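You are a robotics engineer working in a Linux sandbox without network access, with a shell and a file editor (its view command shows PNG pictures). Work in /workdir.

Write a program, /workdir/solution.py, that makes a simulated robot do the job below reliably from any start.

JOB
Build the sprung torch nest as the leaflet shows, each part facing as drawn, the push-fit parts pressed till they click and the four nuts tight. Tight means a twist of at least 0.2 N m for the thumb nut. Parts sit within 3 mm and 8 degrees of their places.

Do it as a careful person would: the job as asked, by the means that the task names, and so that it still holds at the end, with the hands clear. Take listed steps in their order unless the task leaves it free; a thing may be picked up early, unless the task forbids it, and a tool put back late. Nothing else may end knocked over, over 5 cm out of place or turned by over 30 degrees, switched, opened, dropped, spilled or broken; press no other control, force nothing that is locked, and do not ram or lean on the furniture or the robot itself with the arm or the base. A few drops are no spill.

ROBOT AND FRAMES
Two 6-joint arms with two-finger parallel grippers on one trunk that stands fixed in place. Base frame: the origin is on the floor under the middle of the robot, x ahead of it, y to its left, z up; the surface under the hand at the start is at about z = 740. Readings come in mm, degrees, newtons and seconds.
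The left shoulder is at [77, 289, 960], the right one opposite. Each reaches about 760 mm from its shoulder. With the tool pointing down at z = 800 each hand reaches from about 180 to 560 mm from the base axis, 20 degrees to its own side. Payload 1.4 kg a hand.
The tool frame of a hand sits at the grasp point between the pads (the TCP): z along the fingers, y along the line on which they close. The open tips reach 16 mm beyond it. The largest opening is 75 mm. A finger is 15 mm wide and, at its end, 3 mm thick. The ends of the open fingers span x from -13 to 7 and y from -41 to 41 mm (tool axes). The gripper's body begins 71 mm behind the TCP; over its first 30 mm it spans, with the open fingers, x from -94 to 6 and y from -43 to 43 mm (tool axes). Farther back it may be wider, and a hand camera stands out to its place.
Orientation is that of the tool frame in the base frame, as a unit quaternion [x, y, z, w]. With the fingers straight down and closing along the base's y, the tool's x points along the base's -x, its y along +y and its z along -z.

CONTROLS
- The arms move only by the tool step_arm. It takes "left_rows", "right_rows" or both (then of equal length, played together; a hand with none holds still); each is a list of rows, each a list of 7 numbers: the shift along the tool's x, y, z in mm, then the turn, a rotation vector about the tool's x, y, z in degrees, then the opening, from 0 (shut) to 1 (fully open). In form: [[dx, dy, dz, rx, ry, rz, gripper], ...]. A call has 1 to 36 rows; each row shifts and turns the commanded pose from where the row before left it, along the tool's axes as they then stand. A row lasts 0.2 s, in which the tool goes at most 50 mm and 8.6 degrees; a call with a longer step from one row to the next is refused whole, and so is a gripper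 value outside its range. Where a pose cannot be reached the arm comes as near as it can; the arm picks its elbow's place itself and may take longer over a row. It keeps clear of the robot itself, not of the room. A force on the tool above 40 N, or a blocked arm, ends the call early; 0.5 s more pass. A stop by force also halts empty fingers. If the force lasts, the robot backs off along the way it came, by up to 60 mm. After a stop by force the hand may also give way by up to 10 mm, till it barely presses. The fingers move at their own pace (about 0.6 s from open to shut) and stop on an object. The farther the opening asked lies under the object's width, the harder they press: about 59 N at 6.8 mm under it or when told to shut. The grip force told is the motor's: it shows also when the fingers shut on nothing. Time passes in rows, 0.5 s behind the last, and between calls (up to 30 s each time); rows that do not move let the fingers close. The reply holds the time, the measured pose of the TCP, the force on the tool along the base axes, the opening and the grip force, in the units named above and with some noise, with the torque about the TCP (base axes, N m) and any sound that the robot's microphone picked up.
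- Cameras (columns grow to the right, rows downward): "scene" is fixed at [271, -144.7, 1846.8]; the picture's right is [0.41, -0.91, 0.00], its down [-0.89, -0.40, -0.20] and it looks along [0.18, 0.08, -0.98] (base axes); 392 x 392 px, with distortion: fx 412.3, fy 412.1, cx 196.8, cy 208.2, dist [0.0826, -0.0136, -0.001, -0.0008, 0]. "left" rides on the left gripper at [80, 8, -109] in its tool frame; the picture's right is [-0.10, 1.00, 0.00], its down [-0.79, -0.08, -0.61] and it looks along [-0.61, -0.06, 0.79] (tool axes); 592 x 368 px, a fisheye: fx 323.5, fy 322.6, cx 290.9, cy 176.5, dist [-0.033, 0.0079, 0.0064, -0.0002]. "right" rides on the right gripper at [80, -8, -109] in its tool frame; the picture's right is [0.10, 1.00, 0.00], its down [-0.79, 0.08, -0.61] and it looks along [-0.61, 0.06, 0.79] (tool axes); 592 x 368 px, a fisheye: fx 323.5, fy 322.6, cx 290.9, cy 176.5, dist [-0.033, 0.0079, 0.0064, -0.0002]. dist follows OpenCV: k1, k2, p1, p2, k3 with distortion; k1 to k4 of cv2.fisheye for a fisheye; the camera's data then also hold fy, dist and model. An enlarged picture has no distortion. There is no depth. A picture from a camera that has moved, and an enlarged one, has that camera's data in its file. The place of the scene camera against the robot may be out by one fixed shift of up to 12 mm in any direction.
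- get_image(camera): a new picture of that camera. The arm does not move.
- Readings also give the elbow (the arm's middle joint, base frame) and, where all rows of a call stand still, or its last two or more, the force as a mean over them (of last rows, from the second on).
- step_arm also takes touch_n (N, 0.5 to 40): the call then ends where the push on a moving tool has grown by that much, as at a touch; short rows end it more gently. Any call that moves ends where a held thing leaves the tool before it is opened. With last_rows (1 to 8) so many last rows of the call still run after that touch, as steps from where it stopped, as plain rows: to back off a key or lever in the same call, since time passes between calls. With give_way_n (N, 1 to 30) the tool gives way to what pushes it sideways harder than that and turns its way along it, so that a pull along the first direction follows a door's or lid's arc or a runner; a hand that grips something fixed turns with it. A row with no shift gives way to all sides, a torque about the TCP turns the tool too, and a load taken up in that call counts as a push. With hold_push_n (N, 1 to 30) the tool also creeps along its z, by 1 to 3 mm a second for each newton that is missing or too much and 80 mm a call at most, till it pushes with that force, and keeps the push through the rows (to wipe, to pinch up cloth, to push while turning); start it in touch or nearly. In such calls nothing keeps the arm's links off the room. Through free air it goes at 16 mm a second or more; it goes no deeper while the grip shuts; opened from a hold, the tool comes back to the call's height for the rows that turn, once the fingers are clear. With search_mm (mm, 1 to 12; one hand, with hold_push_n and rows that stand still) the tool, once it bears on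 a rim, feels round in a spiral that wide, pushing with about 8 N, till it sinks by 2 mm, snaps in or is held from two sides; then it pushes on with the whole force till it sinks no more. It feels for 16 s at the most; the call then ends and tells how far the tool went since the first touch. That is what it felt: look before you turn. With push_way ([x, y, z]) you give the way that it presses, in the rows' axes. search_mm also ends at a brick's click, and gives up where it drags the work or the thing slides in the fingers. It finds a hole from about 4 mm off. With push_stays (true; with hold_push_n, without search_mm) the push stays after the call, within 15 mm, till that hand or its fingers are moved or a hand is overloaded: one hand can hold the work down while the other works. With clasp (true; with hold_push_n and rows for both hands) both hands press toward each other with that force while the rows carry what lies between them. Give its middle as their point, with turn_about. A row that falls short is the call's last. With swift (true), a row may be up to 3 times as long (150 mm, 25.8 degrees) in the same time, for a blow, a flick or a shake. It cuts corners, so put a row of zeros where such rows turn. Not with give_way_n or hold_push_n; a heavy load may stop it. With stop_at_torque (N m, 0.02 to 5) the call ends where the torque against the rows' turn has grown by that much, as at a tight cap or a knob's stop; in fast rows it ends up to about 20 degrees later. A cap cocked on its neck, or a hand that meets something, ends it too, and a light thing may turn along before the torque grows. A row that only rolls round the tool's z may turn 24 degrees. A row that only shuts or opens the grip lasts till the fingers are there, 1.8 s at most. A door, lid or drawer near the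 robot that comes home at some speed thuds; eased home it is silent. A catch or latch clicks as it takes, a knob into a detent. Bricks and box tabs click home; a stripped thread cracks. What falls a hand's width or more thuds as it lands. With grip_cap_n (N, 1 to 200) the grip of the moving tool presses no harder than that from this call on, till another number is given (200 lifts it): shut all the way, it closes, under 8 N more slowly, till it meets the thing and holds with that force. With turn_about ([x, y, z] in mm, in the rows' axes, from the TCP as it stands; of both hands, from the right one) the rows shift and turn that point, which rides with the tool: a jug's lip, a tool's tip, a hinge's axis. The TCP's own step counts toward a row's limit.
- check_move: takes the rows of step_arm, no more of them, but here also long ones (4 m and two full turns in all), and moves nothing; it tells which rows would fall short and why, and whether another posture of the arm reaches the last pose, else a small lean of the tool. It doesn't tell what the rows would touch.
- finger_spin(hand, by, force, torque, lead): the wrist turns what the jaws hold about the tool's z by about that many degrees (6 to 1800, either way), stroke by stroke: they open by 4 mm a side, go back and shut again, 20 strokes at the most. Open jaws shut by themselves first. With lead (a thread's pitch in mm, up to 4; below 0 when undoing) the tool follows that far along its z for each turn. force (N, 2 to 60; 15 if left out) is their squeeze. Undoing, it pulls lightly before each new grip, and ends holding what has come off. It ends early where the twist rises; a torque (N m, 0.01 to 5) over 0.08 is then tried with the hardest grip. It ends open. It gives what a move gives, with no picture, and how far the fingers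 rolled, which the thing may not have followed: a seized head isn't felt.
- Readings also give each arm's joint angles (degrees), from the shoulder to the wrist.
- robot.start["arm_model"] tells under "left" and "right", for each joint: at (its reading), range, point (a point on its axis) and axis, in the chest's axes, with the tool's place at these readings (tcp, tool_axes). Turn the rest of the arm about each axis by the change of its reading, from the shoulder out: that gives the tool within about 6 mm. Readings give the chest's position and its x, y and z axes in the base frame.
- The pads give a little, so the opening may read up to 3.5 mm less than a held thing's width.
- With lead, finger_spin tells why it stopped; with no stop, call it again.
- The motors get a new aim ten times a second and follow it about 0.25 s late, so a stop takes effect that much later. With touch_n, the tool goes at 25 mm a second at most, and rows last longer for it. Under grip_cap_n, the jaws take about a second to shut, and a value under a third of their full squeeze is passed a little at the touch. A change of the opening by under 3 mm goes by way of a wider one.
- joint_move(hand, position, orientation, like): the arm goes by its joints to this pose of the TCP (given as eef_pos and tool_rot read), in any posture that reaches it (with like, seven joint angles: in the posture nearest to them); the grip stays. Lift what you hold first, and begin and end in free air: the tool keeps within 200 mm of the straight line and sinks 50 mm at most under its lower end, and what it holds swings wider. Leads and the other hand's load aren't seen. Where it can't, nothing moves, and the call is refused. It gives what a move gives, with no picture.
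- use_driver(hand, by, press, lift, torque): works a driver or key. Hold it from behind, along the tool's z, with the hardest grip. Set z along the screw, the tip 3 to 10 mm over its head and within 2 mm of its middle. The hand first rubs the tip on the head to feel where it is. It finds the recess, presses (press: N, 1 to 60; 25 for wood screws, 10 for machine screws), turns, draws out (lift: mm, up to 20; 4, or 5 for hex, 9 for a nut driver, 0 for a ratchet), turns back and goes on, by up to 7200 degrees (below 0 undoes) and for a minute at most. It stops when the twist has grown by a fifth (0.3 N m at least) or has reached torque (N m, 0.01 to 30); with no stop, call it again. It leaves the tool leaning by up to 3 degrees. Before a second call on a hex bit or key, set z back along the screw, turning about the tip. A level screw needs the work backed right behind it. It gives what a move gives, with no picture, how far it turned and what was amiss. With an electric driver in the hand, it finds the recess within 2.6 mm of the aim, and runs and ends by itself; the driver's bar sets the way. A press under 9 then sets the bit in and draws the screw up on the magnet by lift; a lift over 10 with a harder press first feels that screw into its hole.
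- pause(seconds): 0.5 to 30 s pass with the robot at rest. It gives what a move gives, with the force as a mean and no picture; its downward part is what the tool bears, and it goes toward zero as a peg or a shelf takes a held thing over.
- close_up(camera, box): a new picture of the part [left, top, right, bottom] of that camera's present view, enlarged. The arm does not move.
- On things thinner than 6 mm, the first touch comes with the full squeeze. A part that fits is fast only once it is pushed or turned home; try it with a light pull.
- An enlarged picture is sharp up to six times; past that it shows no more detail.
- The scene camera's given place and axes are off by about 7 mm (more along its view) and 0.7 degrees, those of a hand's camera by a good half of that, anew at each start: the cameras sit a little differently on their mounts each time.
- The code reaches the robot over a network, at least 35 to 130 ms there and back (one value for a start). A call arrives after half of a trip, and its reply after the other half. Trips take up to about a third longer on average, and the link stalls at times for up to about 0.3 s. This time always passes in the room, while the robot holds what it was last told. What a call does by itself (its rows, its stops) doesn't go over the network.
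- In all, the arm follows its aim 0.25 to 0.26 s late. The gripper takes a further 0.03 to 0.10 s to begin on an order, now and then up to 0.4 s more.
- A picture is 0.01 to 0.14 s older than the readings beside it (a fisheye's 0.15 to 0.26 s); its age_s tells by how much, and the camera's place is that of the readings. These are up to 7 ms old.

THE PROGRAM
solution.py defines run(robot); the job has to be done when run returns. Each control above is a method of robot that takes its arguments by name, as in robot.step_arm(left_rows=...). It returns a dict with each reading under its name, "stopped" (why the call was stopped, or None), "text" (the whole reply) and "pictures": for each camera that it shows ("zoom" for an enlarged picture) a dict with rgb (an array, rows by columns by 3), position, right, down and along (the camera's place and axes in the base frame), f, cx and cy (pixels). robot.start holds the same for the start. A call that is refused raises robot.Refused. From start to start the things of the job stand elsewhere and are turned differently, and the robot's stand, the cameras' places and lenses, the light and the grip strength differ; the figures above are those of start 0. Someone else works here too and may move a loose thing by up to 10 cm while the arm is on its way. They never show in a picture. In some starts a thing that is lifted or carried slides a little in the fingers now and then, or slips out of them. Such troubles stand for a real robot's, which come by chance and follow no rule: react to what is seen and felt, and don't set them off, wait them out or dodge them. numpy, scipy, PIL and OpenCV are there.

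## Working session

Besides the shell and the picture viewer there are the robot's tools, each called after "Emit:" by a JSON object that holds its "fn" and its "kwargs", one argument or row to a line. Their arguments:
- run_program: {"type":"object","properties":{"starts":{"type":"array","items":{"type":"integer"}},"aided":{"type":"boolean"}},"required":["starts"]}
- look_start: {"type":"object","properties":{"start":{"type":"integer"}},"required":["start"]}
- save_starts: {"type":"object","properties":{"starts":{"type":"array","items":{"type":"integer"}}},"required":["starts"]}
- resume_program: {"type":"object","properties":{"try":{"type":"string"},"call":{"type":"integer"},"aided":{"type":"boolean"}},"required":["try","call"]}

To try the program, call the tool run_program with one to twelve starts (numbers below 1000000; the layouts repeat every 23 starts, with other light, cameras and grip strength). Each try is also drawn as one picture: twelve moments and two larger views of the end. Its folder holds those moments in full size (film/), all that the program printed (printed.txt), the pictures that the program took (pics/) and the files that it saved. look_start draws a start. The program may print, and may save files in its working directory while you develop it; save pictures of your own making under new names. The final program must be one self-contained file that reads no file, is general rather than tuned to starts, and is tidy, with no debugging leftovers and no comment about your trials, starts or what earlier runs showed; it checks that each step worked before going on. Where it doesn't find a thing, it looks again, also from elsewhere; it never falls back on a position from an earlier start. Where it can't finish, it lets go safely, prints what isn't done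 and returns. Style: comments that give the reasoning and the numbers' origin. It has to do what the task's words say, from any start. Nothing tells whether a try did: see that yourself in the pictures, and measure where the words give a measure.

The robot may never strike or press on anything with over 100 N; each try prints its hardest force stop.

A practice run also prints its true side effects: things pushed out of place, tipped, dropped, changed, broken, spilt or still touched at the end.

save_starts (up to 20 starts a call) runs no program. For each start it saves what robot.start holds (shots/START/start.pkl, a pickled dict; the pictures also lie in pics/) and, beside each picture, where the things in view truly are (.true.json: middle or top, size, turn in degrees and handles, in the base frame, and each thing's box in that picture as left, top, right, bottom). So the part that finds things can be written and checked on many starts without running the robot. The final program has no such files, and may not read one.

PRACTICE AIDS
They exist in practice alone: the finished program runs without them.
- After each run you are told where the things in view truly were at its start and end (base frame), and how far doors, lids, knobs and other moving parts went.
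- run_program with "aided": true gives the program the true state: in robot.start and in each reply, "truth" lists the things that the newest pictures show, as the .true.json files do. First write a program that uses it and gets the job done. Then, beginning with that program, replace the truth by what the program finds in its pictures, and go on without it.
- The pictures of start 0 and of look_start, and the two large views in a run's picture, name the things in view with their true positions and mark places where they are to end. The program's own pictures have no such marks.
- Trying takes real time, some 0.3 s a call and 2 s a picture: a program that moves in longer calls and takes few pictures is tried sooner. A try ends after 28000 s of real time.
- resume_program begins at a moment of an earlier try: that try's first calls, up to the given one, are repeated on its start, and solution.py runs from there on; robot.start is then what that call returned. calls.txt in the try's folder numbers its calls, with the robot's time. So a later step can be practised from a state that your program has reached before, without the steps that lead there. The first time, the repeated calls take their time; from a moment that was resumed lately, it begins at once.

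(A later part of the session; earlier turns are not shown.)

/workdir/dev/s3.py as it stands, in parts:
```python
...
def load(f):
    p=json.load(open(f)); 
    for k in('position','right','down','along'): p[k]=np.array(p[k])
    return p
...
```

```bash
cd /workdir; ls; ls src dev runs; cat src/10_geom.py src/20_shape.py
```

```text
dev
pics
runs
shots
solution.py
src
start0
v
dev:
__pycache__
bel1.pkl
cal1.pkl
cal1.py
cal2.pkl
cal2.py
cal3.py
cal4.py
core.py
dims.py
fing.py
lib0.py
mont.py
s1.py
s2.py
s3.py
s4.py
s5.py

runs:
002_start0
003_start1
004_start1
005_start10
005_start4
005_start5
005_start7
006_start1
007_start1
007_start5
008_start1
009_start1

src:
10_geom.py
20_shape.py
30_view.py
40_kin.py
import itertools
import math

import cv2
import numpy as np
from scipy.spatial import ConvexHull
from scipy.spatial.transform import Rotation

cv2.setNumThreads(1)

TABLE = 740.0                       # height of the bench, from the task
UP = np.array([0.0, 0.0, 1.0])


# ---------------------------------------------------------------- poses (4 x 4, mm)

def turn(v):
    """Rotation matrix of a rotation vector in radians."""
    return cv2.Rodrigues(np.asarray(v, float))[0]


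def unturn(R):
    """Rotation vector in radians of a rotation matrix."""
    return Rotation.from_matrix(R[:3, :3]).as_rotvec()


def pose(p=(0, 0, 0), R=None, yaw=0.0):
    T = np.eye(4)
    T[:3, :3] = turn(UP * math.radians(yaw)) if R is None else R
    T[:3, 3] = p
    return T


def inv(T):
    return pose(-T[:3, :3].T @ T[:3, 3], T[:3, :3].T)


def apply(T, P):
    return np.asarray(P, float) @ T[:3, :3].T + T[:3, 3]


def nudge(x):
    """Pose of six numbers: a shift, then a rotation vector."""
    return pose(x[:3], turn(x[3:]))


def six(T):
    return np.r_[T[:3, 3], unturn(T)]


def shifted(T, d):
    return pose(T[:3, 3] + d, T[:3, :3])


def yaw_of(T):
    return math.degrees(math.atan2(T[1, 0], T[0, 0]))


def lean_of(T):
    return math.degrees(math.acos(np.clip(T[2, 2], -1, 1)))


def wrap(a, period=360.0):
    return (a + period / 2) % period - period / 2


def unit(v):
    return v / np.maximum(np.linalg.norm(v, axis=-1, keepdims=True), 1e-9)


def norm(v):
    return float(np.linalg.norm(v))


def attitude(heading, tilt):
    """Tool axes with the closing line level: the camera looks toward heading, and the
    fingers swing from straight down by tilt toward that heading (degrees)."""
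    return turn(UP * math.radians(heading)) @ turn([0, -math.radians(tilt), 0]) @ np.diag([-1.0, 1, -1])
# ---------------------------------------------------------------- shapes

class Shape:
    """A rigid thing as convex solids, which hide and obstruct, and the edges that a picture shows.
    An edge's tone says whether its inner side is brighter (1), darker (-1) or either (0)."""
    STEP = 0.4                      # mm between edge points, one pixel of a hand camera at the fingers

    def __init__(self):
        self.solids, self.sides, self.corners = [], [], np.zeros((0, 3))
        self.edges = np.zeros((0, 11))          # point, direction, inward, tone, weight

    def hull(self, points):
        points = np.array(points, float)
        self.solids.append(np.unique(np.round(ConvexHull(points).equations, 5), axis=0))
        self.corners = np.vstack([self.corners, points])
        return self

    def block(self, x0, x1, y0, y1, z0, z1):
        return self.hull(list(itertools.product((x0, x1), (y0, y1), (z0, z1))))

    def drum(self, r, z0, z1, x=0.0, y=0.0, weight=1.0):
        a = np.arange(16) * math.pi / 8
        if weight:
            self.sides.append((x, y, r, z0, z1, weight))
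        return self.hull([(x + r * c, y + r * s, z) for c, s in zip(np.cos(a), np.sin(a)) for z in (z0, z1)])

    def _add(self, P, D, N, tone, weight):
        rest = np.tile([tone, weight], (len(P), 1))
        self.edges = np.vstack([self.edges, np.c_[P, np.broadcast_to(D, P.shape), np.broadcast_to(N, P.shape), rest]])
        return self

    def line(self, a, b, inward=(0, 0, 0), tone=0, weight=1.0, trim=1.0):
        a, b = np.array(a, float), np.array(b, float)
        s = np.arange(trim, norm(b - a) - trim, self.STEP)[:, None]
        return self._add(a + s * unit(b - a), unit(b - a), inward, tone, weight)

    def loop(self, xy, z, tone=0, weight=1.0, trim=1.0, inward=None):
        """A level outline through corners given anticlockwise."""
        for a, b in zip(xy, xy[1:] + xy[:1]):
            self.line((*a, z), (*b, z), inward or unit(np.array([a[1] - b[1], b[0] - a[0], 0.0])), tone, weight, trim)
        return self

    def circle(self, r, z, x=0.0, y=0.0, tone=0, weight=1.0):
        a = np.linspace(0, 2 * math.pi, int(2 * math.pi * r / self.STEP), endpoint=False)
        out = np.c_[np.cos(a), np.sin(a), 0 * a]
        return self._add([x, y, z] + r * out, np.cross(UP, out), -out, tone, weight)

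    def outline(self, eye):
        """All edges as seen from eye: the fixed ones and the flanks of the drums."""
        rows = [self.edges]
        for x, y, r, z0, z1, weight in self.sides:
            d = math.hypot(eye[0] - x, eye[1] - y)
            if d > 1.2 * r:
                z = np.arange(z0 + 0.8, z1 - 0.8, self.STEP)
                for side in (-1, 1):
                    a = math.atan2(eye[1] - y, eye[0] - x) + side * math.acos(r / d)
                    c, s = math.cos(a), math.sin(a)
                    flank = np.tile([x + r * c, y + r * s, 0, 0, 0, 1, -c, -s, 0, 0, weight], (len(z), 1))
                    flank[:, 2] = z
                    rows.append(flank)
        return np.vstack(rows)

    def hides(self, eye, P, grow=-0.25):
        """Which points lie behind this shape, made larger by grow, as seen from eye."""
        out = np.zeros(len(P), bool)
        for planes in self.solids:
            start = planes[:, :3] @ eye + planes[:, 3] - grow
            rate = (P - eye) @ planes[:, :3].T
            t = -start / np.where(np.abs(rate) < 1e-9, 1e-9, rate)
            enter = np.where(rate < 0, t, 0).max(1)
            leave = np.where(rate >= 0, t, 1).min(1)
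            out |= enter < np.minimum(leave, 1)
        return out

    def gap(self, P):
        """Distance of each point from the shape; a little too small beside corners."""
        return np.min([(P @ s[:, :3].T + s[:, 3]).max(-1) for s in self.solids], axis=0)


def rect(hx, hy, x=0.0, y=0.0):
    return [(x - hx, y - hy), (x + hx, y - hy), (x + hx, y + hy), (x - hx, y + hy)]


def gripper_shape(width):
    """The hand in the tool frame, as the hand cameras show it. A finger has a straight edge at
    x = 7 and a sloping back, and thickens from 2.5 mm at its tip to 24 mm at its root."""
    g = Shape()
    for s in (-1, 1):
        def at(x, thick, z):
            return x, s * (width / 2 + thick), z

        def level(z, back, thick):
            return [at(x, t, z) for x in (7, back) for t in (0, thick)]
        g.hull(level(16, -6.5, 2.5) + level(-12, -29.5, 7.3))
        g.hull(level(-12, -29.5, 7.3) + level(-48, -60, 22.2) + level(-64, -92, 24))
        g.line(at(7, 2.5, 15), at(7, 7.3, -12), (0, -s, 0), -1).line(at(7, 7.3, -12), at(7, 22.2, -48), (0, -s, 0), -1)
        g.line(at(-7, 0, 15), at(-48.6, 1.9, -35), (1, 0, 0), -1)
        g.line(at(7, 0.5, 16), at(-6, 0, 16), (0, 0, -1), -1, 3, trim=0.5)
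        g.line(at(7, 1.2, -5), at(7, 4.2, -55), weight=0.3)
    half = max(46, width / 2 + 24)
    return g.block(-94, 7, -half, half, -100, -58)
```

```bash
cd /workdir; cat src/30_view.py src/40_kin.py
```

```text
# ---------------------------------------------------------------- pictures and pose fitting

class View:
    """One picture with its lens. Points are in the camera's frame: x right, y down, z along."""

    def __init__(self, pic):
        self.focal = np.array([pic["f"], pic.get("fy", pic["f"])])
        self.centre = np.array([pic["cx"], pic["cy"]])
        self.model, self.dist = pic.get("model"), pic.get("dist")
        self.given = pose(pic["position"], Rotation.from_matrix(np.c_[pic["right"], pic["down"], pic["along"]]).as_matrix())
        self.rgb = cv2.GaussianBlur(pic["rgb"].astype(np.float32), (0, 0), 0.7)
        self.size = np.array(self.rgb.shape[1::-1])
        # Brightness and two colour differences. Colour counts for more, as shadows leave it alone.
        mix = np.array([[0.3, 0.5, 0.2], [1.2, -1.2, 0], [0, -1.2, 1.2]], np.float32)
        self.tint = cv2.transform(self.rgb, mix)

    def pixel(self, Y):
        if self.model == "fisheye":
            r = np.maximum(np.hypot(Y[..., 0], Y[..., 1]), 1e-9)
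            a = np.arctan2(r, Y[..., 2])
            xy = Y[..., :2] * (a * np.polyval([*self.dist[::-1], 1], a * a) / r)[..., None]
        else:
            xy = Y[..., :2] / np.maximum(Y[..., 2:], 1e-3)
            if self.dist is not None:
                k1, k2, p1, p2, k3 = self.dist
                x, y, r2 = xy[..., 0], xy[..., 1], (xy ** 2).sum(-1)
                s = np.polyval([k3, k2, k1, 1], np.minimum(r2, 2))
                xy = np.stack([x * s + 2 * p1 * x * y + p2 * (r2 + 2 * x * x),
                               y * s + p1 * (r2 + 2 * y * y) + 2 * p2 * x * y], -1)
        return xy * self.focal + self.centre

    def ray(self, u):
        """Unit rays of pixels: the lens law undone by iteration."""
        want = (np.asarray(u, float) - self.centre) / self.focal
        xy = want.copy()
        for _ in range(8):
            if self.model == "fisheye":
                a = np.linalg.norm(xy, axis=-1, keepdims=True)
                Y = np.concatenate([xy * np.sinc(a / math.pi), np.cos(a)], -1)
            else:
                Y = np.concatenate([xy, np.ones_like(xy[..., :1])], -1)
            xy = xy + want - (self.pixel(Y) - self.centre) / self.focal
        return unit(Y)

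    def inside(self, u, margin=2):
        return ((u >= margin) & (u <= self.size - 1 - margin)).all(-1)

    @staticmethod
    def sample(image, u):
        flat = u.reshape(-1, 2).astype(np.float32)
        rows = np.vstack([flat, np.zeros((-len(flat) % 512, 2), np.float32)]).reshape(-1, 512, 2)
        out = cv2.remap(image, rows, None, cv2.INTER_LINEAR, borderMode=cv2.BORDER_REPLICATE)
        return out.reshape(-1, *image.shape[2:])[:len(flat)].reshape(*u.shape[:-1], *image.shape[2:])

    def trace(self, shape, T, cover=(), most=500):
        """The visible edge points of a shape at pose T: points, pixels, inward normals, tones, weights.
        cover lists the (shape, pose) of things that may stand in front; they get 1.5 mm of margin."""
        eye = inv(T)[:3, 3]
        E = shape.outline(eye)
        Y = apply(T, E[:, :3])
        keep = (Y[:, 2] > 20) & self.inside(self.pixel(Y), 3)
        E = E[keep][::max(1, keep.sum() // (2 * most))]
        E = E[~shape.hides(eye, E[:, :3])]
        for other, To in cover:
            E = E[~other.hides(inv(To)[:3, 3], apply(inv(To) @ T, E[:, :3]), 1.5)]
        u = self.pixel(apply(T, E[:, :3]))
        along = self.pixel(apply(T, E[:, :3] + 0.1 * E[:, 3:6])) - u
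        n = unit(along)[:, ::-1] * [1, -1]
        n *= np.where(((self.pixel(apply(T, E[:, :3] + 0.1 * E[:, 6:9])) - u) * n).sum(1) < 0, -1, 1)[:, None]
        # An edge seen end on crowds its points together: they count by the length that shows.
        length = np.linalg.norm(along, axis=1)
        weight = E[:, 10] * np.minimum(1, length / max(np.median(length), 1e-9)) if len(E) else length
        return E[:, :3], u, n, E[:, 9], weight

    def contrast(self, u, n, tone, steps):
        """Strength of an edge at each of these steps along each normal, in grey levels a pixel."""
        at = u[:, None] + steps[:, None] * n[:, None]
        slope = (self.sample(self.tint, at + 0.75 * n[:, None]) - self.sample(self.tint, at - 0.75 * n[:, None])) / 1.5
        return np.linalg.norm(slope, axis=-1) * (slope[..., 0] * tone[:, None] >= 0)


class Fit:
    """A fitted pose in the camera's frame, the share of the edges that were found where it puts
    them, and the information matrix of a nudge in the shape's own frame."""

    def __init__(self, T, share=0.0, info=None):
        self.T, self.share, self.info = T, share, np.zeros((6, 6)) if info is None else info


def refine(views, shape, T, slack, cover=(), reach=4.0, prior=None):
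    """Moves a shape till its edges lie on those of the pictures, all from one camera place.
    slack: expected error of the prior pose, three mm and three degrees in the shape's frame.
    reach: how far from the edges T may be, in pixels of the bare camera."""
    prior = T if prior is None else prior
    hold = np.diag(1 / np.r_[slack[:3], np.radians(slack[3:])] ** 2)
    fit = Fit(T)
    for far in [reach * k for k in (1, 0.7, 0.45, 0.3, 0.2) if reach * k > 1] + [1.0, 0.7, 0.7]:
        rows = []
        for view in views:
            P, u, n, tone, weight = view.trace(shape, T, cover)
            if len(P) < 8:
                continue
            zoom = view.focal[0] / views[0].bare
            span = max(2.0, far * zoom)
            steps = np.arange(-span - 0.5, span + 0.6, 0.5)
            g = view.contrast(u, n, tone, steps)
            # The strongest peak wins, with a leaning to near ones; a parabola gives its exact place.
            peak = (g[:, 1:-1] >= g[:, :-2]) & (g[:, 1:-1] > g[:, 2:])
            vote = np.sqrt(g[:, 1:-1]) * peak * np.exp(-0.7 * (steps[1:-1] / span) ** 2)
            k, i = vote.argmax(1) + 1, np.arange(len(g))
            lo, mid, hi = g[i, k - 1], g[i, k], g[i, k + 1]
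            s = steps[k] + 0.25 * (lo - hi) / np.minimum(lo - 2 * mid + hi, -1e-6)
            seen = np.clip((mid - 1.5) / 4, 0, 1) * (vote.max(1) > 0)      # grain reaches about 1.5
            Y = apply(T, P)
            pull = np.stack([((view.pixel(Y + 0.01 * T[:3, a]) - u) * n).sum(1) / 0.01 for a in range(3)], 1)
            # Points of one picture err together, so a whole picture counts as some 40 of them.
            sigma = 0.25 + 0.09 * zoom
            rows.append((np.c_[pull, np.cross(P, pull)] / sigma, s * (seen > 0) / sigma, seen, weight,
                         weight * min(1, 40 / weight.sum()), np.full(len(s), max(1.2, 0.3 * span / sigma))))
        if not rows:
            return Fit(T)
        A, r, seen, weight, count, scale = (np.concatenate(c) for c in zip(*rows))
        off, x = six(inv(prior) @ T), np.zeros(6)
        for _ in range(4):
            w = count * seen / (1 + ((r - A @ x) / scale) ** 2) ** 2
            info = A.T @ (A * w[:, None])
            x = np.linalg.solve(info + hold, A.T @ (w * r) - hold @ off)
        T = T @ nudge(x)
        fit = Fit(T, float((weight * np.minimum(1, 2 * seen) * (np.abs(r - A @ x) < 2.2)).sum() / weight.sum()), info)
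    return fit


def slide(view, shape, T, span, cover=(), best=1):
    """Finds a shape up to span pixels from where T puts it: its outline is slid over the picture.
    Gives the best few poses, each T swung about the camera."""
    _, u, n, tone, weight = view.trace(shape, T, cover, 150)
    if len(u) < 8:
        return [T]
    step = max(1.0, span / 28)
    soft = cv2.GaussianBlur(view.tint, (0, 0), 0.6 * step)
    grid = np.arange(-span, span + 0.1, step)
    d = np.stack(np.meshgrid(grid, grid), -1)
    at = u + d[:, :, None]
    slope = view.sample(soft, at + step * n) - view.sample(soft, at - step * n)
    g = np.linalg.norm(slope, axis=-1) * (slope[..., 0] * tone >= 0)
    score = ((g / (g + 15)) * view.inside(at) * weight).sum(-1).astype(np.float32)
    tops = np.argwhere(score >= cv2.dilate(score, np.ones((5, 5))))
    tops = sorted(tops, key=lambda k: -score[tuple(k)])[:best]
    mid = view.ray(u.mean(0))
    return [pose(R=turn(np.cross(mid, view.ray(u.mean(0) + d[tuple(k)])))) @ T for k in tops]
# ---------------------------------------------------------------- arm geometry

def spin(axis, a):
    """Rotation matrices about one coordinate axis for an array of angles."""
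    i, j = (axis + 1) % 3, (axis + 2) % 3
    R = np.zeros(np.shape(a) + (3, 3))
    R[..., axis, axis] = 1
    R[..., i, i] = R[..., j, j] = np.cos(a)
    R[..., j, i] = np.sin(a)
    R[..., i, j] = -R[..., j, i]
    return R


class Links:
    """An arm in closed form, with its lengths taken from the robot's own arm model. The joints are
    swivel, shoulder, elbow (0 when straight), wrist pitch, wrist yaw and roll, in radians."""
    # The stated ranges less 3 degrees for friction; the elbow keeps clear of its straight pose.
    LOW = np.radians([-100, -80, 8, -85, -85, -115])
    HIGH = np.radians([100, 110, 157, 85, 85, 115])

    def __init__(self, model, chest):
        P = np.array(model["point"])[[0, 1, 3, 4, 5, 6]] + chest
        A = unit(np.array(model["axis"])[[0, 1, 3, 4, 5, 6]])
        self.foot = np.r_[P[0, :2], P[1, 2]]
        wrist = P[5] + A[5] * ((P[4] - P[5]) @ A[5])        # where the last two axes cross

        def across(v):
            return norm(v - A[1] * (v @ A[1]))
        self.lengths = np.array([across(P[1] - self.foot), across(P[2] - P[1]), across(P[3] - P[2]), across(wrist - P[3])])
        self.tcp = np.array(model["tool_axes"]) @ (np.array(model["tcp"]) + chest - wrist)

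    def chain(self, q):
        """The tool's pose and its Jacobian (mm and radians a radian, base axes)."""
        swivel = spin(2, q[0])
        slopes = np.r_[math.pi / 2, np.cumsum(q[1:4])]
        P = self.foot + np.cumsum(self.lengths[:, None] * np.c_[np.sin(slopes), np.zeros(4), np.cos(slopes)], 0) @ swivel.T
        pitched = swivel @ spin(1, slopes[3])
        R = pitched @ spin(0, q[4]) @ spin(2, q[5])
        p = P[3] + R @ self.tcp
        axes = np.array([UP, *[swivel[:, 1]] * 3, pitched[:, 0], R[:, 2]])
        return pose(p, R), np.vstack([np.cross(axes, p - np.array([self.foot, *P, P[3]])).T, axes.T])

    def solve(self, T):
        """Joints for an array of poses; out of reach, the elbow comes out negative."""
        W = T[..., :3, 3] - T[..., :3, :3] @ self.tcp - self.foot
        swivel = np.arctan2(W[..., 1], W[..., 0])
        Q = spin(2, -swivel) @ T[..., :3, :3]
        slope = np.arctan2(Q[..., 0, 2], Q[..., 2, 2]) % (2 * math.pi)
        l0, l1, l2, l3 = self.lengths
        r, z = np.hypot(W[..., 0], W[..., 1]) - l0 - l3 * np.sin(slope), W[..., 2] - l3 * np.cos(slope)
        bend = (r * r + z * z - l1 * l1 - l2 * l2) / (2 * l1 * l2)
        elbow = np.arccos(np.clip(bend, -1, 1))
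        shoulder = np.arctan2(r, z) - np.arctan2(l2 * np.sin(elbow), l1 + l2 * np.cos(elbow))
        return np.stack([swivel, shoulder, np.where(bend > 1, 1 - bend, elbow), slope - shoulder - elbow,
                         -np.arcsin(np.clip(Q[..., 1, 2], -1, 1)), np.arctan2(Q[..., 1, 0], Q[..., 1, 1])], -1)

    @classmethod
    def room(cls, q):
        """Degrees left to the nearest joint limit."""
        return np.degrees(np.minimum(q - cls.LOW, cls.HIGH - q).min(-1))


class Belief:
    """A Kalman filter for where the hands truly are. Each arm has 24 unknowns: joint offsets, sag
    of the three pitch joints, a shift of the whole arm, the camera's seat, and a remainder that
    holds only near the present posture. The last three unknowns are the nest base's place."""
    OFFSET, SAG, SHIFT, SEAT, REST = slice(0, 6), slice(6, 9), slice(9, 12), slice(12, 18), slice(18, 24)
    SPREAD = np.r_[np.radians([0.5, 0.7, 0.7, 3, 2, 2, 0.5, 0.5, 0.5]), [12] * 3,
                   [5] * 3, np.radians([0.3] * 3), [0.8] * 3, np.radians([0.12] * 3)]
    LOOSE = np.array([60.0, 60.0, 0.3])        # how little is known of a base that is newly found

    def __init__(self):
        self.x = np.zeros(51)
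        self.P = np.diag(np.r_[self.SPREAD, self.SPREAD, self.LOOSE] ** 2)

    def base(self, x=None):
        x = self.x if x is None else x
        return pose((x[48], x[49], TABLE), yaw=math.degrees(x[50]))

    def put_base(self, B, spread):
        self.x[48:] = B[0, 3], B[1, 3], math.radians(yaw_of(B))
        self.P[48:], self.P[:, 48:] = 0, 0
        self.P[48:, 48:] = np.diag(np.square(spread))

    def fade(self, arm, angle):
        """The remainder is forgotten as the joints travel; 0.6 rad is about a hand's width of travel."""
        i = np.arange(18, 24) + arm.first
        keep = math.exp(-angle / 0.6)
        self.x[i] *= keep
        self.P[i] *= keep
        self.P[:, i] *= keep
        self.P[i, i] += (1 - keep ** 2) * self.SPREAD[self.REST] ** 2

    def learn(self, predict, fit, gate=40.0):
        """Takes in a fit whose pose predict(x) should give. False if it is too unlikely."""
        x = self.x.copy()
        noise = np.linalg.inv(fit.info + np.eye(6) * 1e-4) + np.diag([0.1] * 3 + [5e-4] * 3) ** 2
        for _ in range(3):
            r = six(inv(fit.T) @ predict(x))
            H = np.stack([(six(inv(fit.T) @ predict(x + 1e-5 * e)) - r) / 1e-5 for e in np.eye(51)], 1)
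            miss = -r - H @ (self.x - x)
            S = H @ self.P @ H.T + noise
            K = np.linalg.solve(S, H @ self.P).T
            x = self.x + K @ miss
            if np.abs(r[:3]).max() < 3:
                break
        self.surprise = float(miss @ np.linalg.solve(S, miss))
        if self.surprise > gate:
            return False
        self.x, self.P = x, self.P - K @ S @ K.T
        return True


class Limb:
    """An arm's geometry with the errors that the belief holds for it."""

    def __init__(self, side, start, belief):
        self.side, self.belief, self.first = side, belief, 0 if side == "left" else 24
        self.links = Links(start["arm_model"][side], np.array(start["chest position"]))
        self.seat = inv(self.read_pose(start)) @ View(start["pictures"][side]).given
        self.q = self.links.solve(self.read_pose(start))

    def read_pose(self, reply):
        return pose(reply[self.side + "_eef_pos"], Rotation.from_quat(reply[self.side + "_tool_rot"]).as_matrix())

    def errors(self, x=None):
        return (self.belief.x if x is None else x)[self.first:self.first + 24]

    @staticmethod
    def slant(q, e):
        """Joint errors at q: the offsets, and sag by how level the link behind each joint lies."""
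        d = np.broadcast_to(e[Belief.OFFSET], q.shape).copy()
        d[..., 1:4] += e[Belief.SAG] * np.sin(np.cumsum(q[..., 1:4], -1))
        return d

    def tool(self, q=None, x=None):
        """The tool's true pose at these joint readings."""
        q, e = self.q if q is None else q, self.errors(x)
        return shifted(self.links.chain(q + self.slant(q, e))[0], e[Belief.SHIFT]) @ nudge(e[Belief.REST])

    def mount(self, x=None):
        return self.seat @ nudge(self.errors(x)[Belief.SEAT])

    def camera(self, x=None):
        return self.tool(x=x) @ self.mount(x)

    def joints(self, T):
        """The joint readings that put the tool truly at T (an array of poses)."""
        e = self.errors()
        T = T @ inv(nudge(e[Belief.REST]))
        T[..., :3, 3] -= e[Belief.SHIFT]
        q = self.links.solve(T)
        return q - self.slant(q - self.slant(q, e), e)
```

```bash
cd /workdir; cat dev/core.py dev/dims.py dev/lib0.py; cat dev/cal4.py; cat solution.py
```

```text
import glob,os,pickle,sys
_d=os.path.dirname(os.path.abspath(__file__))
for _f in sorted(glob.glob(_d+'/../src/*.py')):
    exec(compile(open(_f).read(),_f,'exec'))
from mont import mont
np.set_printoptions(precision=2,suppress=True,linewidth=170)
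def draw(view,items,scale=1,crop=None,flip=True):
    im=np.clip(view.rgb[:,:,::-1],0,255).astype(np.uint8).copy()
    if scale!=1: im=cv2.resize(im,None,fx=scale,fy=scale,interpolation=cv2.INTER_CUBIC)
    for it in items:
        sh,T=it[:2]; cover=it[2] if len(it)>2 else ()
        _,u,n,_,_=view.trace(sh,T,cover,300)
        for x,y in np.round((u+.5)*scale-.5).astype(int): im[y,x]=(255,0,255)
    return im[::-1,::-1].copy() if flip else im
from core import *
def dimfit(make,D,free,obs,iters=4,far=1.2,slack=(30,30,30,8,8,8),sig=2.0):
    """obs: list of [views,T,cover,(slack,prior)]; joint least squares for the dimensions"""
    D=dict(D); D0=dict(D)
    for it in range(iters):
        sh=make(D); alts=[make({**D,k:D[k]+1e-5}) for k in free]
        H=np.eye(len(free))/sig**2; g=np.array([(D0[k]-D[k])/sig**2 for k in free]); shares=[]
        for o in obs:
            sl,pr=(o[3],o[4]) if len(o)>3 else (slack,None)
            f=refine(o[0],sh,o[1],sl,o[2],2.0,pr); o[1]=T=f.T; shares.append(f.share); AA=[];rr=[];ww=[]
            for v in o[0]:
                P,u,n,tone,w=v.trace(sh,T,o[2]); 
                dP=[v.trace(a,T,o[2])[0] for a in alts]
                if any(len(x)!=len(P) for x in dP) or len(P)<8: continue
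                zoom=v.focal[0]/323.5; span=max(2,far*zoom); steps=np.arange(-span-.5,span+.6,.25); G=v.contrast(u,n,tone,steps)
                peak=(G[:,1:-1]>=G[:,:-2])&(G[:,1:-1]>G[:,2:]); vote=np.sqrt(G[:,1:-1])*peak*np.exp(-.7*(steps[1:-1]/span)**2); k=vote.argmax(1)+1
                s=steps[k]; seen=np.clip((G[np.arange(len(k)),k]-1.5)/4,0,1)*(vote.max(1)>0); sg=.25+.09*zoom
                Y=apply(T,P); pull=np.stack([((v.pixel(Y+.01*T[:3,a])-u)*n).sum(1)/.01 for a in range(3)],1)
                AA.append(np.c_[pull,np.cross(P,pull),np.stack([((x-P)*pull).sum(1)/1e-5 for x in dP],1)]/sg); rr.append(s/sg); ww.append(w*seen/(1+(s/sg/2.5)**2)**2*min(1,100/w.sum()))
            if not AA: continue
            A=np.vstack(AA); r=np.concatenate(rr); w=np.concatenate(ww); N=A.T@(A*w[:,None]); b=A.T@(w*r)
            hold=np.diag(1/np.r_[sl[:3],np.radians(sl[3:])]**2); N[:6,:6]+=hold
            if pr is not None: b[:6]-=hold@six(inv(pr)@T)
            K=np.linalg.solve(N[:6,:6],N[:6,6:]); H+=N[6:,6:]-N[6:,:6]@K; g+=b[6:]-K.T@b[:6]
        x=np.linalg.solve(H,g)
        for k,dx in zip(free,x): D[k]+=dx
    sd=np.sqrt(np.diag(np.linalg.inv(H)))
    print('share %.2f'%np.mean(shares),' '.join('%s=%.2f(%.2f)'%(k,D[k],e) for k,e in zip(free,sd)))
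    return D
import pickle, time, os
import numpy as np
from scipy.spatial.transform import Rotation as Ro
def Rv(v): return Ro.from_rotvec(v).as_matrix()
def logR(R): return Ro.from_matrix(R).as_rotvec()
def Rz(a): return Rv([0,0,np.radians(a)])
def Ry(a): return Rv([0,np.radians(a),0])
def Rx(a): return Rv([np.radians(a),0,0])
DOWN=np.diag([-1.,1,-1])
def att(head,tilt=0): return Rz(head)@Ry(-tilt)@DOWN
J=[0,1,3,4,5,6]
class Kin:
    def __init__(s,start,hand):
        m=start['arm_model'][hand]
        c=np.array(start['chest position'])
        s.at=np.radians(np.array(m['at'])[J]); s.rng=np.radians(np.array(m['range'])[J])
        s.pt=np.array(m['point'])[J]+c; s.ax=np.array(m['axis'])[J]; s.ax/=np.linalg.norm(s.ax,axis=1)[:,None]
        s.p0=np.array(m['tcp'])+c; s.R0=Ro.from_matrix(np.array(m['tool_axes']).T).as_matrix()
    def fk(s,q,jac=False):
        R=np.eye(3); t=np.zeros(3); A=[];P=[]
        for i in range(6):
            A.append(R@s.ax[i]); P.append(R@s.pt[i]+t)
            Ri=Rv(s.ax[i]*(q[i]-s.at[i]))
            t=t+R@(s.pt[i]-Ri@s.pt[i]); R=R@Ri
        p=R@s.p0+t; Rt=R@s.R0
        if not jac: return p,Rt
        A=np.array(A);P=np.array(P)
        return p,Rt,np.vstack([np.cross(A,p-P).T,A.T]),P
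    def ik(s,p,R,q0,it=40):
        q=q0.copy()
        for _ in range(it):
            pp,RR,Jc,_=s.fk(q,True)
            e=np.r_[p-pp,200*logR(R@RR.T)]; Jc[3:]*=200
            if np.linalg.norm(e)<1e-3: break
            d=np.linalg.solve(Jc.T@Jc+np.eye(6)*4,Jc.T@e)
            d*=min(1,0.3/np.abs(d).max())
            q=np.clip(q+d,s.rng[:,0],s.rng[:,1])
        return q,np.linalg.norm(e)
class Bot:
    def __init__(s,robot):
        s.r=robot; s.last=dict(robot.start); s.log=[]; s.pics=[]
        s.cmd={h:s.pose(h) for h in('left','right')}
        s.g={h:min(1,s.last[h+'_gripper_width']/74.5) for h in('left','right')}
        s.t0=time.time()
    def pose(s,h): return np.array(s.last[h+'_eef_pos']),Ro.from_quat(s.last[h+'_tool_rot']).as_matrix()
    def q(s,h): return np.radians(np.array(s.last[h+'_joint angles'])[J])
    def take(s,r,tag=''):
        s.last.update({k:v for k,v in r.items() if k!='pictures'})
        s.log.append((tag,{k:v for k,v in r.items() if k!='pictures'},dict(s.cmd)))
        if r['stopped']: print('STOP',tag,r['stopped'])
        return r
    def rows(s,h,p,R,g=None,v=40,w=8):
        p0,R0=s.cmd[h]; p=np.array(p,float); rv=logR(R0.T@R)
        n=int(max(1,np.ceil(np.linalg.norm(p-p0)/v),np.ceil(np.degrees(np.linalg.norm(rv))/w)))
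        if g is not None: s.g[h]=g
        out=[]
        for i in range(n):
            Ri=R0@Rv(rv*i/n)
            out.append([*(Ri.T@(p-p0)/n),*np.degrees(rv/n),s.g[h]])
        s.cmd[h]=(p,R)
        return [[float(x) for x in r] for r in out]
    def go(s,h,p,R=None,g=None,v=40,w=8,wait=0,**kw):
        if R is None: R=s.cmd[h][1]
        rows=s.rows(h,p,R,g,v,w)+[[0,0,0,0,0,0,float(s.g[h])]]*wait
        for i in range(0,len(rows),36):
            r=s.take(s.r.step_arm(**{h+'_rows':rows[i:i+36]},**kw),'go')
            if r['stopped']:
                s.cmd[h]=s.pose(h); break
        return r
    def snap(s,cam,box=None,tag=''):
        r=s.r.get_image(camera=cam) if box is None else s.r.close_up(camera=cam,box=[int(b) for b in box])
        p=list(r['pictures'].values())[0]
        s.pics.append(dict(p,cam=cam,box=box,tag=tag,read={k:v for k,v in s.last.items() if k not in('pictures','text','arm_model')},truth=r.get('truth')))
        return p
    def show(s,h,tag=''):
        l=s.last; print(tag,'t',l['time'],'p',l[h+'_eef_pos'],'cmd',np.round(s.cmd[h][0],1),'F',l[h+'_wrist_force'],'M',l[h+'_moment'],'w',l[h+'_gripper_width'],l[h+'_finger_force'],'q',l[h+'_joint angles'])
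    def extra(s,r):
        return [l for l in r['text'].split('\n') if not l.startswith(('left_','right_','chest','time','right joints','left joints'))]
    def save(s):
        pickle.dump(dict(log=s.log,pics=s.pics,start=s.r.start),open('data.pkl','wb'))
        print('real %.0f s'%(time.time()-s.t0))
def camR(p): return np.array([p['right'],p['down'],p['along']]).T
def proj(p,X,R=None,c=None):
    R=camR(p) if R is None else R; c=p['position'] if c is None else c
    Y=(np.asarray(X,float)-c)@R
    if p.get('model')=='fisheye':
        r=np.hypot(Y[...,0],Y[...,1]); th=np.arctan2(r,Y[...,2]); k=p['dist']
        s=th*(1+k[0]*th**2+k[1]*th**4+k[2]*th**6+k[3]*th**8)/np.maximum(r,1e-9)
        x,y=Y[...,0]*s,Y[...,1]*s
    else:
        x,y=Y[...,0]/Y[...,2],Y[...,1]/Y[...,2]
        if 'dist' in p:
            k1,k2,p1,p2,k3=p['dist']; r2=x*x+y*y; s=1+k1*r2+k2*r2**2+k3*r2**3
            x,y=x*s+2*p1*x*y+p2*(r2+2*x*x),y*s+p1*(r2+2*y*y)+2*p2*x*y
    return np.stack([p['f']*x+p['cx'],p.get('fy',p['f'])*y+p['cy']],-1)
CAMP={'left':np.array([80,8,-109.]),'right':np.array([80,-8,-109.])}
def zoomat(b,h,X,half_mm,tag='',minw=98):
    """close-up round a base-frame point, by the read pose"""
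    p0=b.r.start['pictures'][h]
    Rs=Ro.from_quat(b.r.start[h+'_tool_rot']).as_matrix(); Rc=Rs.T@camR(p0)
    p,R=b.pose(h); c=p+R@CAMP[h]
    u=proj(p0,X,R@Rc,c); w=max(minw/2,half_mm*323/np.linalg.norm(X-c)); w=min(w,183)
    u=np.clip(u,[w,w],[591-w,367-w])
    return b.snap(h,[u[0]-w,u[1]-w,u[0]+w,u[1]+w],tag)
def back(p,u,z):
    from scipy.optimize import least_squares
    s=least_squares(lambda x: proj(p,[x[0],x[1],z])-u,[500,0]); return np.r_[s.x,z]
from cal1 import *
from dims import dimfit
D.update(px=86.03,kx=17.53,ky=10.53,kh=19.53,qh=24.53,H=12.03,z0=0.03,ph=78.03)
def calib(run,verbose=False):
    d=pickle.load(open(f'../runs/{run}/data.pkl','rb')); st=d['start']; bel=Belief(); arms={h:Limb(h,st,bel) for h in('left','right')}
    t=[t for t in st['truth'] if t['name']=='nest base'][0]; bel.put_base(pose([*t['centre'][:2],740],yaw=t['yaw']),[.4,.4,.005])
    sh=base_shape(D)
    for h,a in arms.items():
        v=View(st['pictures'][h]); v.bare=323.5; g=gripper_shape(st[h+'_gripper_width']); T0=inv(a.mount())
        f=max([refine([v],g,T,[5,5,5,.3,.3,.3],(),8,T0) for T in slide(v,g,T0,35,(),4)],key=lambda f:f.share)
        bel.learn(lambda x:inv(a.mount(x)),f)
    E=[]
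    for p in d['pics']:
        a=arms[p['cam']]; r=p['read']; q=a.links.solve(a.read_pose(r)); bel.fade(a,norm(q-a.q)); a.q=q
        v=View(p); v.bare=323.5; cover=[(gripper_shape(r[a.side+'_gripper_width']),inv(a.mount()))]
        T0=inv(a.camera())@bel.base()
        f=max([refine([v],sh,T,[30,30,30,8,8,8],cover,10) for T in slide(v,sh,T0,45,cover,2)],key=lambda f:f.share)
        e=six(inv(T0)@f.T); ok=bel.learn(lambda x:inv(a.camera(x))@bel.base(x),f)
        E.append(np.r_[e[:3],np.degrees(e[3:]),bel.surprise])
    E=np.array(E); print(run,'surprise',E[:,6].round(0)); print(' late err rms',np.sqrt((E[8:26]**2).mean(0)))
    for a in arms.values(): e=a.errors(); print(' ',np.degrees(e[:9]).round(1),e[9:15].round(1))
    return bel,arms,st
if __name__=='__main__':
    calib('007_start5'); bel,arms,st=calib('007_start1'); pickle.dump((bel.x,bel.P),open('bel1.pkl','wb'))
    a=arms['right']; print(a.links.lengths,a.links.tcp,a.links.foot,np.degrees(a.q), six(inv(a.links.chain(a.q)[0])@a.links.chain(a.links.solve(a.links.chain(a.q)[0]))[0]),np.degrees(a.joints(a.tool())-a.q))
import sys; sys.path.insert(0,'/workdir/dev')
from lib0 import *
def run(robot):
    b=Bot(robot)
    b.go('right',[380,-110,850],att(0,0),g=0.5,wait=2); b.show('right')
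    b.go('left',[360,10,900],att(-90,52),g=1,wait=3); b.show('left')
    b.snap('left'); zoomat(b,'left',np.array([380,-110,890]),100)
    b.go('left',[320,30,950],att(-90,52),g=1,wait=3); b.show('left')
    b.snap('left')
    b.go('left',[380,60,900],att(-90,52),g=1,wait=1)
    b.go('right',[380,-110,850],att(-80,0),g=0.4,wait=3); b.show('right')
    b.snap('left'); zoomat(b,'left',np.array([380,-110,890]),100)
    b.save()
```

```bash
cd /workdir; cat dev/cal1.py | head -60; cat dev/mont.py; python3 - <<'E'
import pickle
d=pickle.load(open('runs/008_start1/data.pkl','rb'))
for i,p in enumerate(d['pics']): print(i,p['cam'],p['tag'],p['box'] and [int(b) for b in p['box']],p['rgb'].shape)
for t in d['start']['truth']: print(t)
E
ls start0 start0/pics shots/1 shots/1/pics; cat runs/008_start1/printed.txt | tail -30
```

```text
from core import *
def base_shape(d):
    s=Shape(); H=d['H']
    s.block(-110,110,-52,52,0,H).loop(rect(110-d['bev'],52-d['bev']),H,trim=3).loop(rect(110,52),d['z0'],tone=-1,inward=(0,0,1),trim=3,weight=.5)
    for x,y in rect(110,52): s.line((x,y,0),(x,y,H),trim=2,weight=.5)
    for x,y in rect(d['px'],d['py']):
        s.drum(4,H,d['ph']-2.5,x,y).circle(2.7,d['ph'],x,y,weight=.5)
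    for x in(-d['qx'],d['qx']): s.drum(3,H,d['qh']-1,x,0,weight=.5).circle(2.4,d['qh'],x,0)
    s.block(-d['kx'],d['kx'],-d['ky'],d['ky'],H,d['kh']).loop(rect(d['kx'],d['ky']),d['kh'],tone=1,weight=2)
    return s
D=dict(H=12,bev=0,z0=0,px=85,py=34,ph=78,qx=52,qh=24,kx=17,ky=10,kh=19)
def views(run):
    d=pickle.load(open(f'../runs/{run}/data.pkl','rb')); out=[]
    t=[t for t in d['start']['truth'] if t['name']=='nest base'][0]; B=pose([*t['centre'][:2],740],yaw=t['yaw'])
    for p in d['pics']:
        v=View(p); v.bare=323.5; h=p['cam']; r=p['read']
        tool=pose(r[h+'_eef_pos'],Rotation.from_quat(r[h+'_tool_rot']).as_matrix())
        out.append((v,h,r,[(gripper_shape(r[h+'_gripper_width']+1),inv(v.given)@tool)]))
    return d,B,out
if __name__=='__main__':
  import time
  sh=base_shape(D); res={}
  for run in('007_start1','007_start5'):
    d,B,vs=views(run); ims=[]; res[run]=[]
    for v,h,r,cover in vs:
        t0=time.time(); T0=inv(v.given)@B
        fits=[refine([v],sh,T,[30,30,30,8,8,8],cover,10) for T in slide(v,sh,T0,45,cover,4)]
        f=max(fits,key=lambda f:f.share); res[run].append(f)
        e=six(inv(v.given)@B@inv(f.T))
        print(h[0],'%.2f'%f.share,np.round(e[:3]),np.round(np.degrees(e[3:]),1),'%.1fs'%(time.time()-t0),end=' | ')
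        ims.append(draw(v,[(sh,f.T,cover)]))
    mont(ims[::5],'../v/a.png',3,0.9); print()
  pickle.dump({k:[(f.T,f.share,f.info) for f in v] for k,v in res.items()},open('cal1.pkl','wb'))
import sys, cv2, numpy as np
def mont(files, out, cols=3, scale=1.0, label=True):
    ims=[]
    for f in files:
        im=cv2.imread(f) if isinstance(f,str) else f
        if scale!=1: im=cv2.resize(im,None,fx=scale,fy=scale,interpolation=cv2.INTER_CUBIC if scale>1 else cv2.INTER_AREA)
        if label and isinstance(f,str): cv2.putText(im,f.split('/')[-1][:-4],(3,12),0,0.4,(0,0,255),1)
        ims.append(im)
    h=max(i.shape[0] for i in ims); w=max(i.shape[1] for i in ims)
    rows=(len(ims)+cols-1)//cols
    M=np.zeros((rows*h,cols*w,3),np.uint8)
    for k,im in enumerate(ims):
        M[k//cols*h:k//cols*h+im.shape[0],k%cols*w:k%cols*w+im.shape[1]]=im
    cv2.imwrite(out,M)
if __name__=='__main__':
    mont(sys.argv[4:],sys.argv[1],int(sys.argv[2]),float(sys.argv[3]))
0 right nut None (368, 592, 3)
1 right nut [218, 87, 319, 188] (592, 592, 3)
2 right nut None (368, 592, 3)
3 right nut [224, 57, 327, 161] (592, 592, 3)
4 right bush None (368, 592, 3)
5 right bush [223, 88, 324, 189] (592, 592, 3)
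6 right bush None (368, 592, 3)
7 right bush [226, 61, 329, 165] (592, 592, 3)
8 right sensor None (368, 592, 3)
9 right sensor [217, 42, 350, 174] (592, 592, 3)
10 right sensor None (368, 592, 3)
11 right sensor [215, 49, 352, 185] (592, 592, 3)
12 right tube None (368, 592, 3)
13 right tube [182, 0, 365, 183] (592, 592, 3)
14 right tube None (368, 592, 3)
15 right tube [178, 0, 367, 188] (592, 592, 3)
16 right ring None (368, 592, 3)
17 right ring [221, 0, 349, 127] (592, 592, 3)
18 right ring None (368, 592, 3)
19 right ring [217, 0, 349, 131] (592, 592, 3)
20 right pocket None (368, 592, 3)
21 right pocket [221, 64, 326, 169] (592, 592, 3)
22 right pocket None (368, 592, 3)
23 right pocket [223, 41, 327, 145] (592, 592, 3)
24 right post None (368, 592, 3)
25 right post [207, 76, 334, 204] (592, 592, 3)
26 right post None (368, 592, 3)
27 right post [210, 67, 336, 193] (592, 592, 3)
28 left switch None (368, 592, 3)
29 left switch [228, 98, 332, 202] (592, 592, 3)
30 left switch None (368, 592, 3)
31 left switch [227, 75, 331, 179] (592, 592, 3)
32 left buffer None (368, 592, 3)
33 left buffer [235, 96, 337, 198] (592, 592, 3)
34 left buffer None (368, 592, 3)
35 left buffer [234, 75, 337, 178] (592, 592, 3)
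36 left spring None (368, 592, 3)
37 left spring [238, 93, 351, 205] (592, 592, 3)
38 left spring None (368, 592, 3)
39 left spring [240, 78, 350, 188] (592, 592, 3)
40 left plate None (368, 592, 3)
41 left plate [151, 0, 422, 270] (592, 592, 3)
42 left plate None (368, 592, 3)
43 left plate [147, 0, 425, 277] (592, 592, 3)
shots/1:
pics
start.pkl

shots/1/pics:
000_left.json
000_left.png
000_left.true.json
000_right.json
000_right.png
000_right.true.json
000_scene.json
000_scene.png
000_scene.true.json

start0:
pics

start0/pics:
000_left.json
000_left.png
000_right.json
000_right.png
000_scene.json
000_scene.png
[ 594.78747608 -412.79471266  750.        ] [ 670.24203767 -263.3546923   748.        ] [ 788.36536991 -466.50441052  785.        ]
real 118 sTraceback (most recent call last):
  File "<stdin>", line 4, in <module>
KeyError: 'truth'
```

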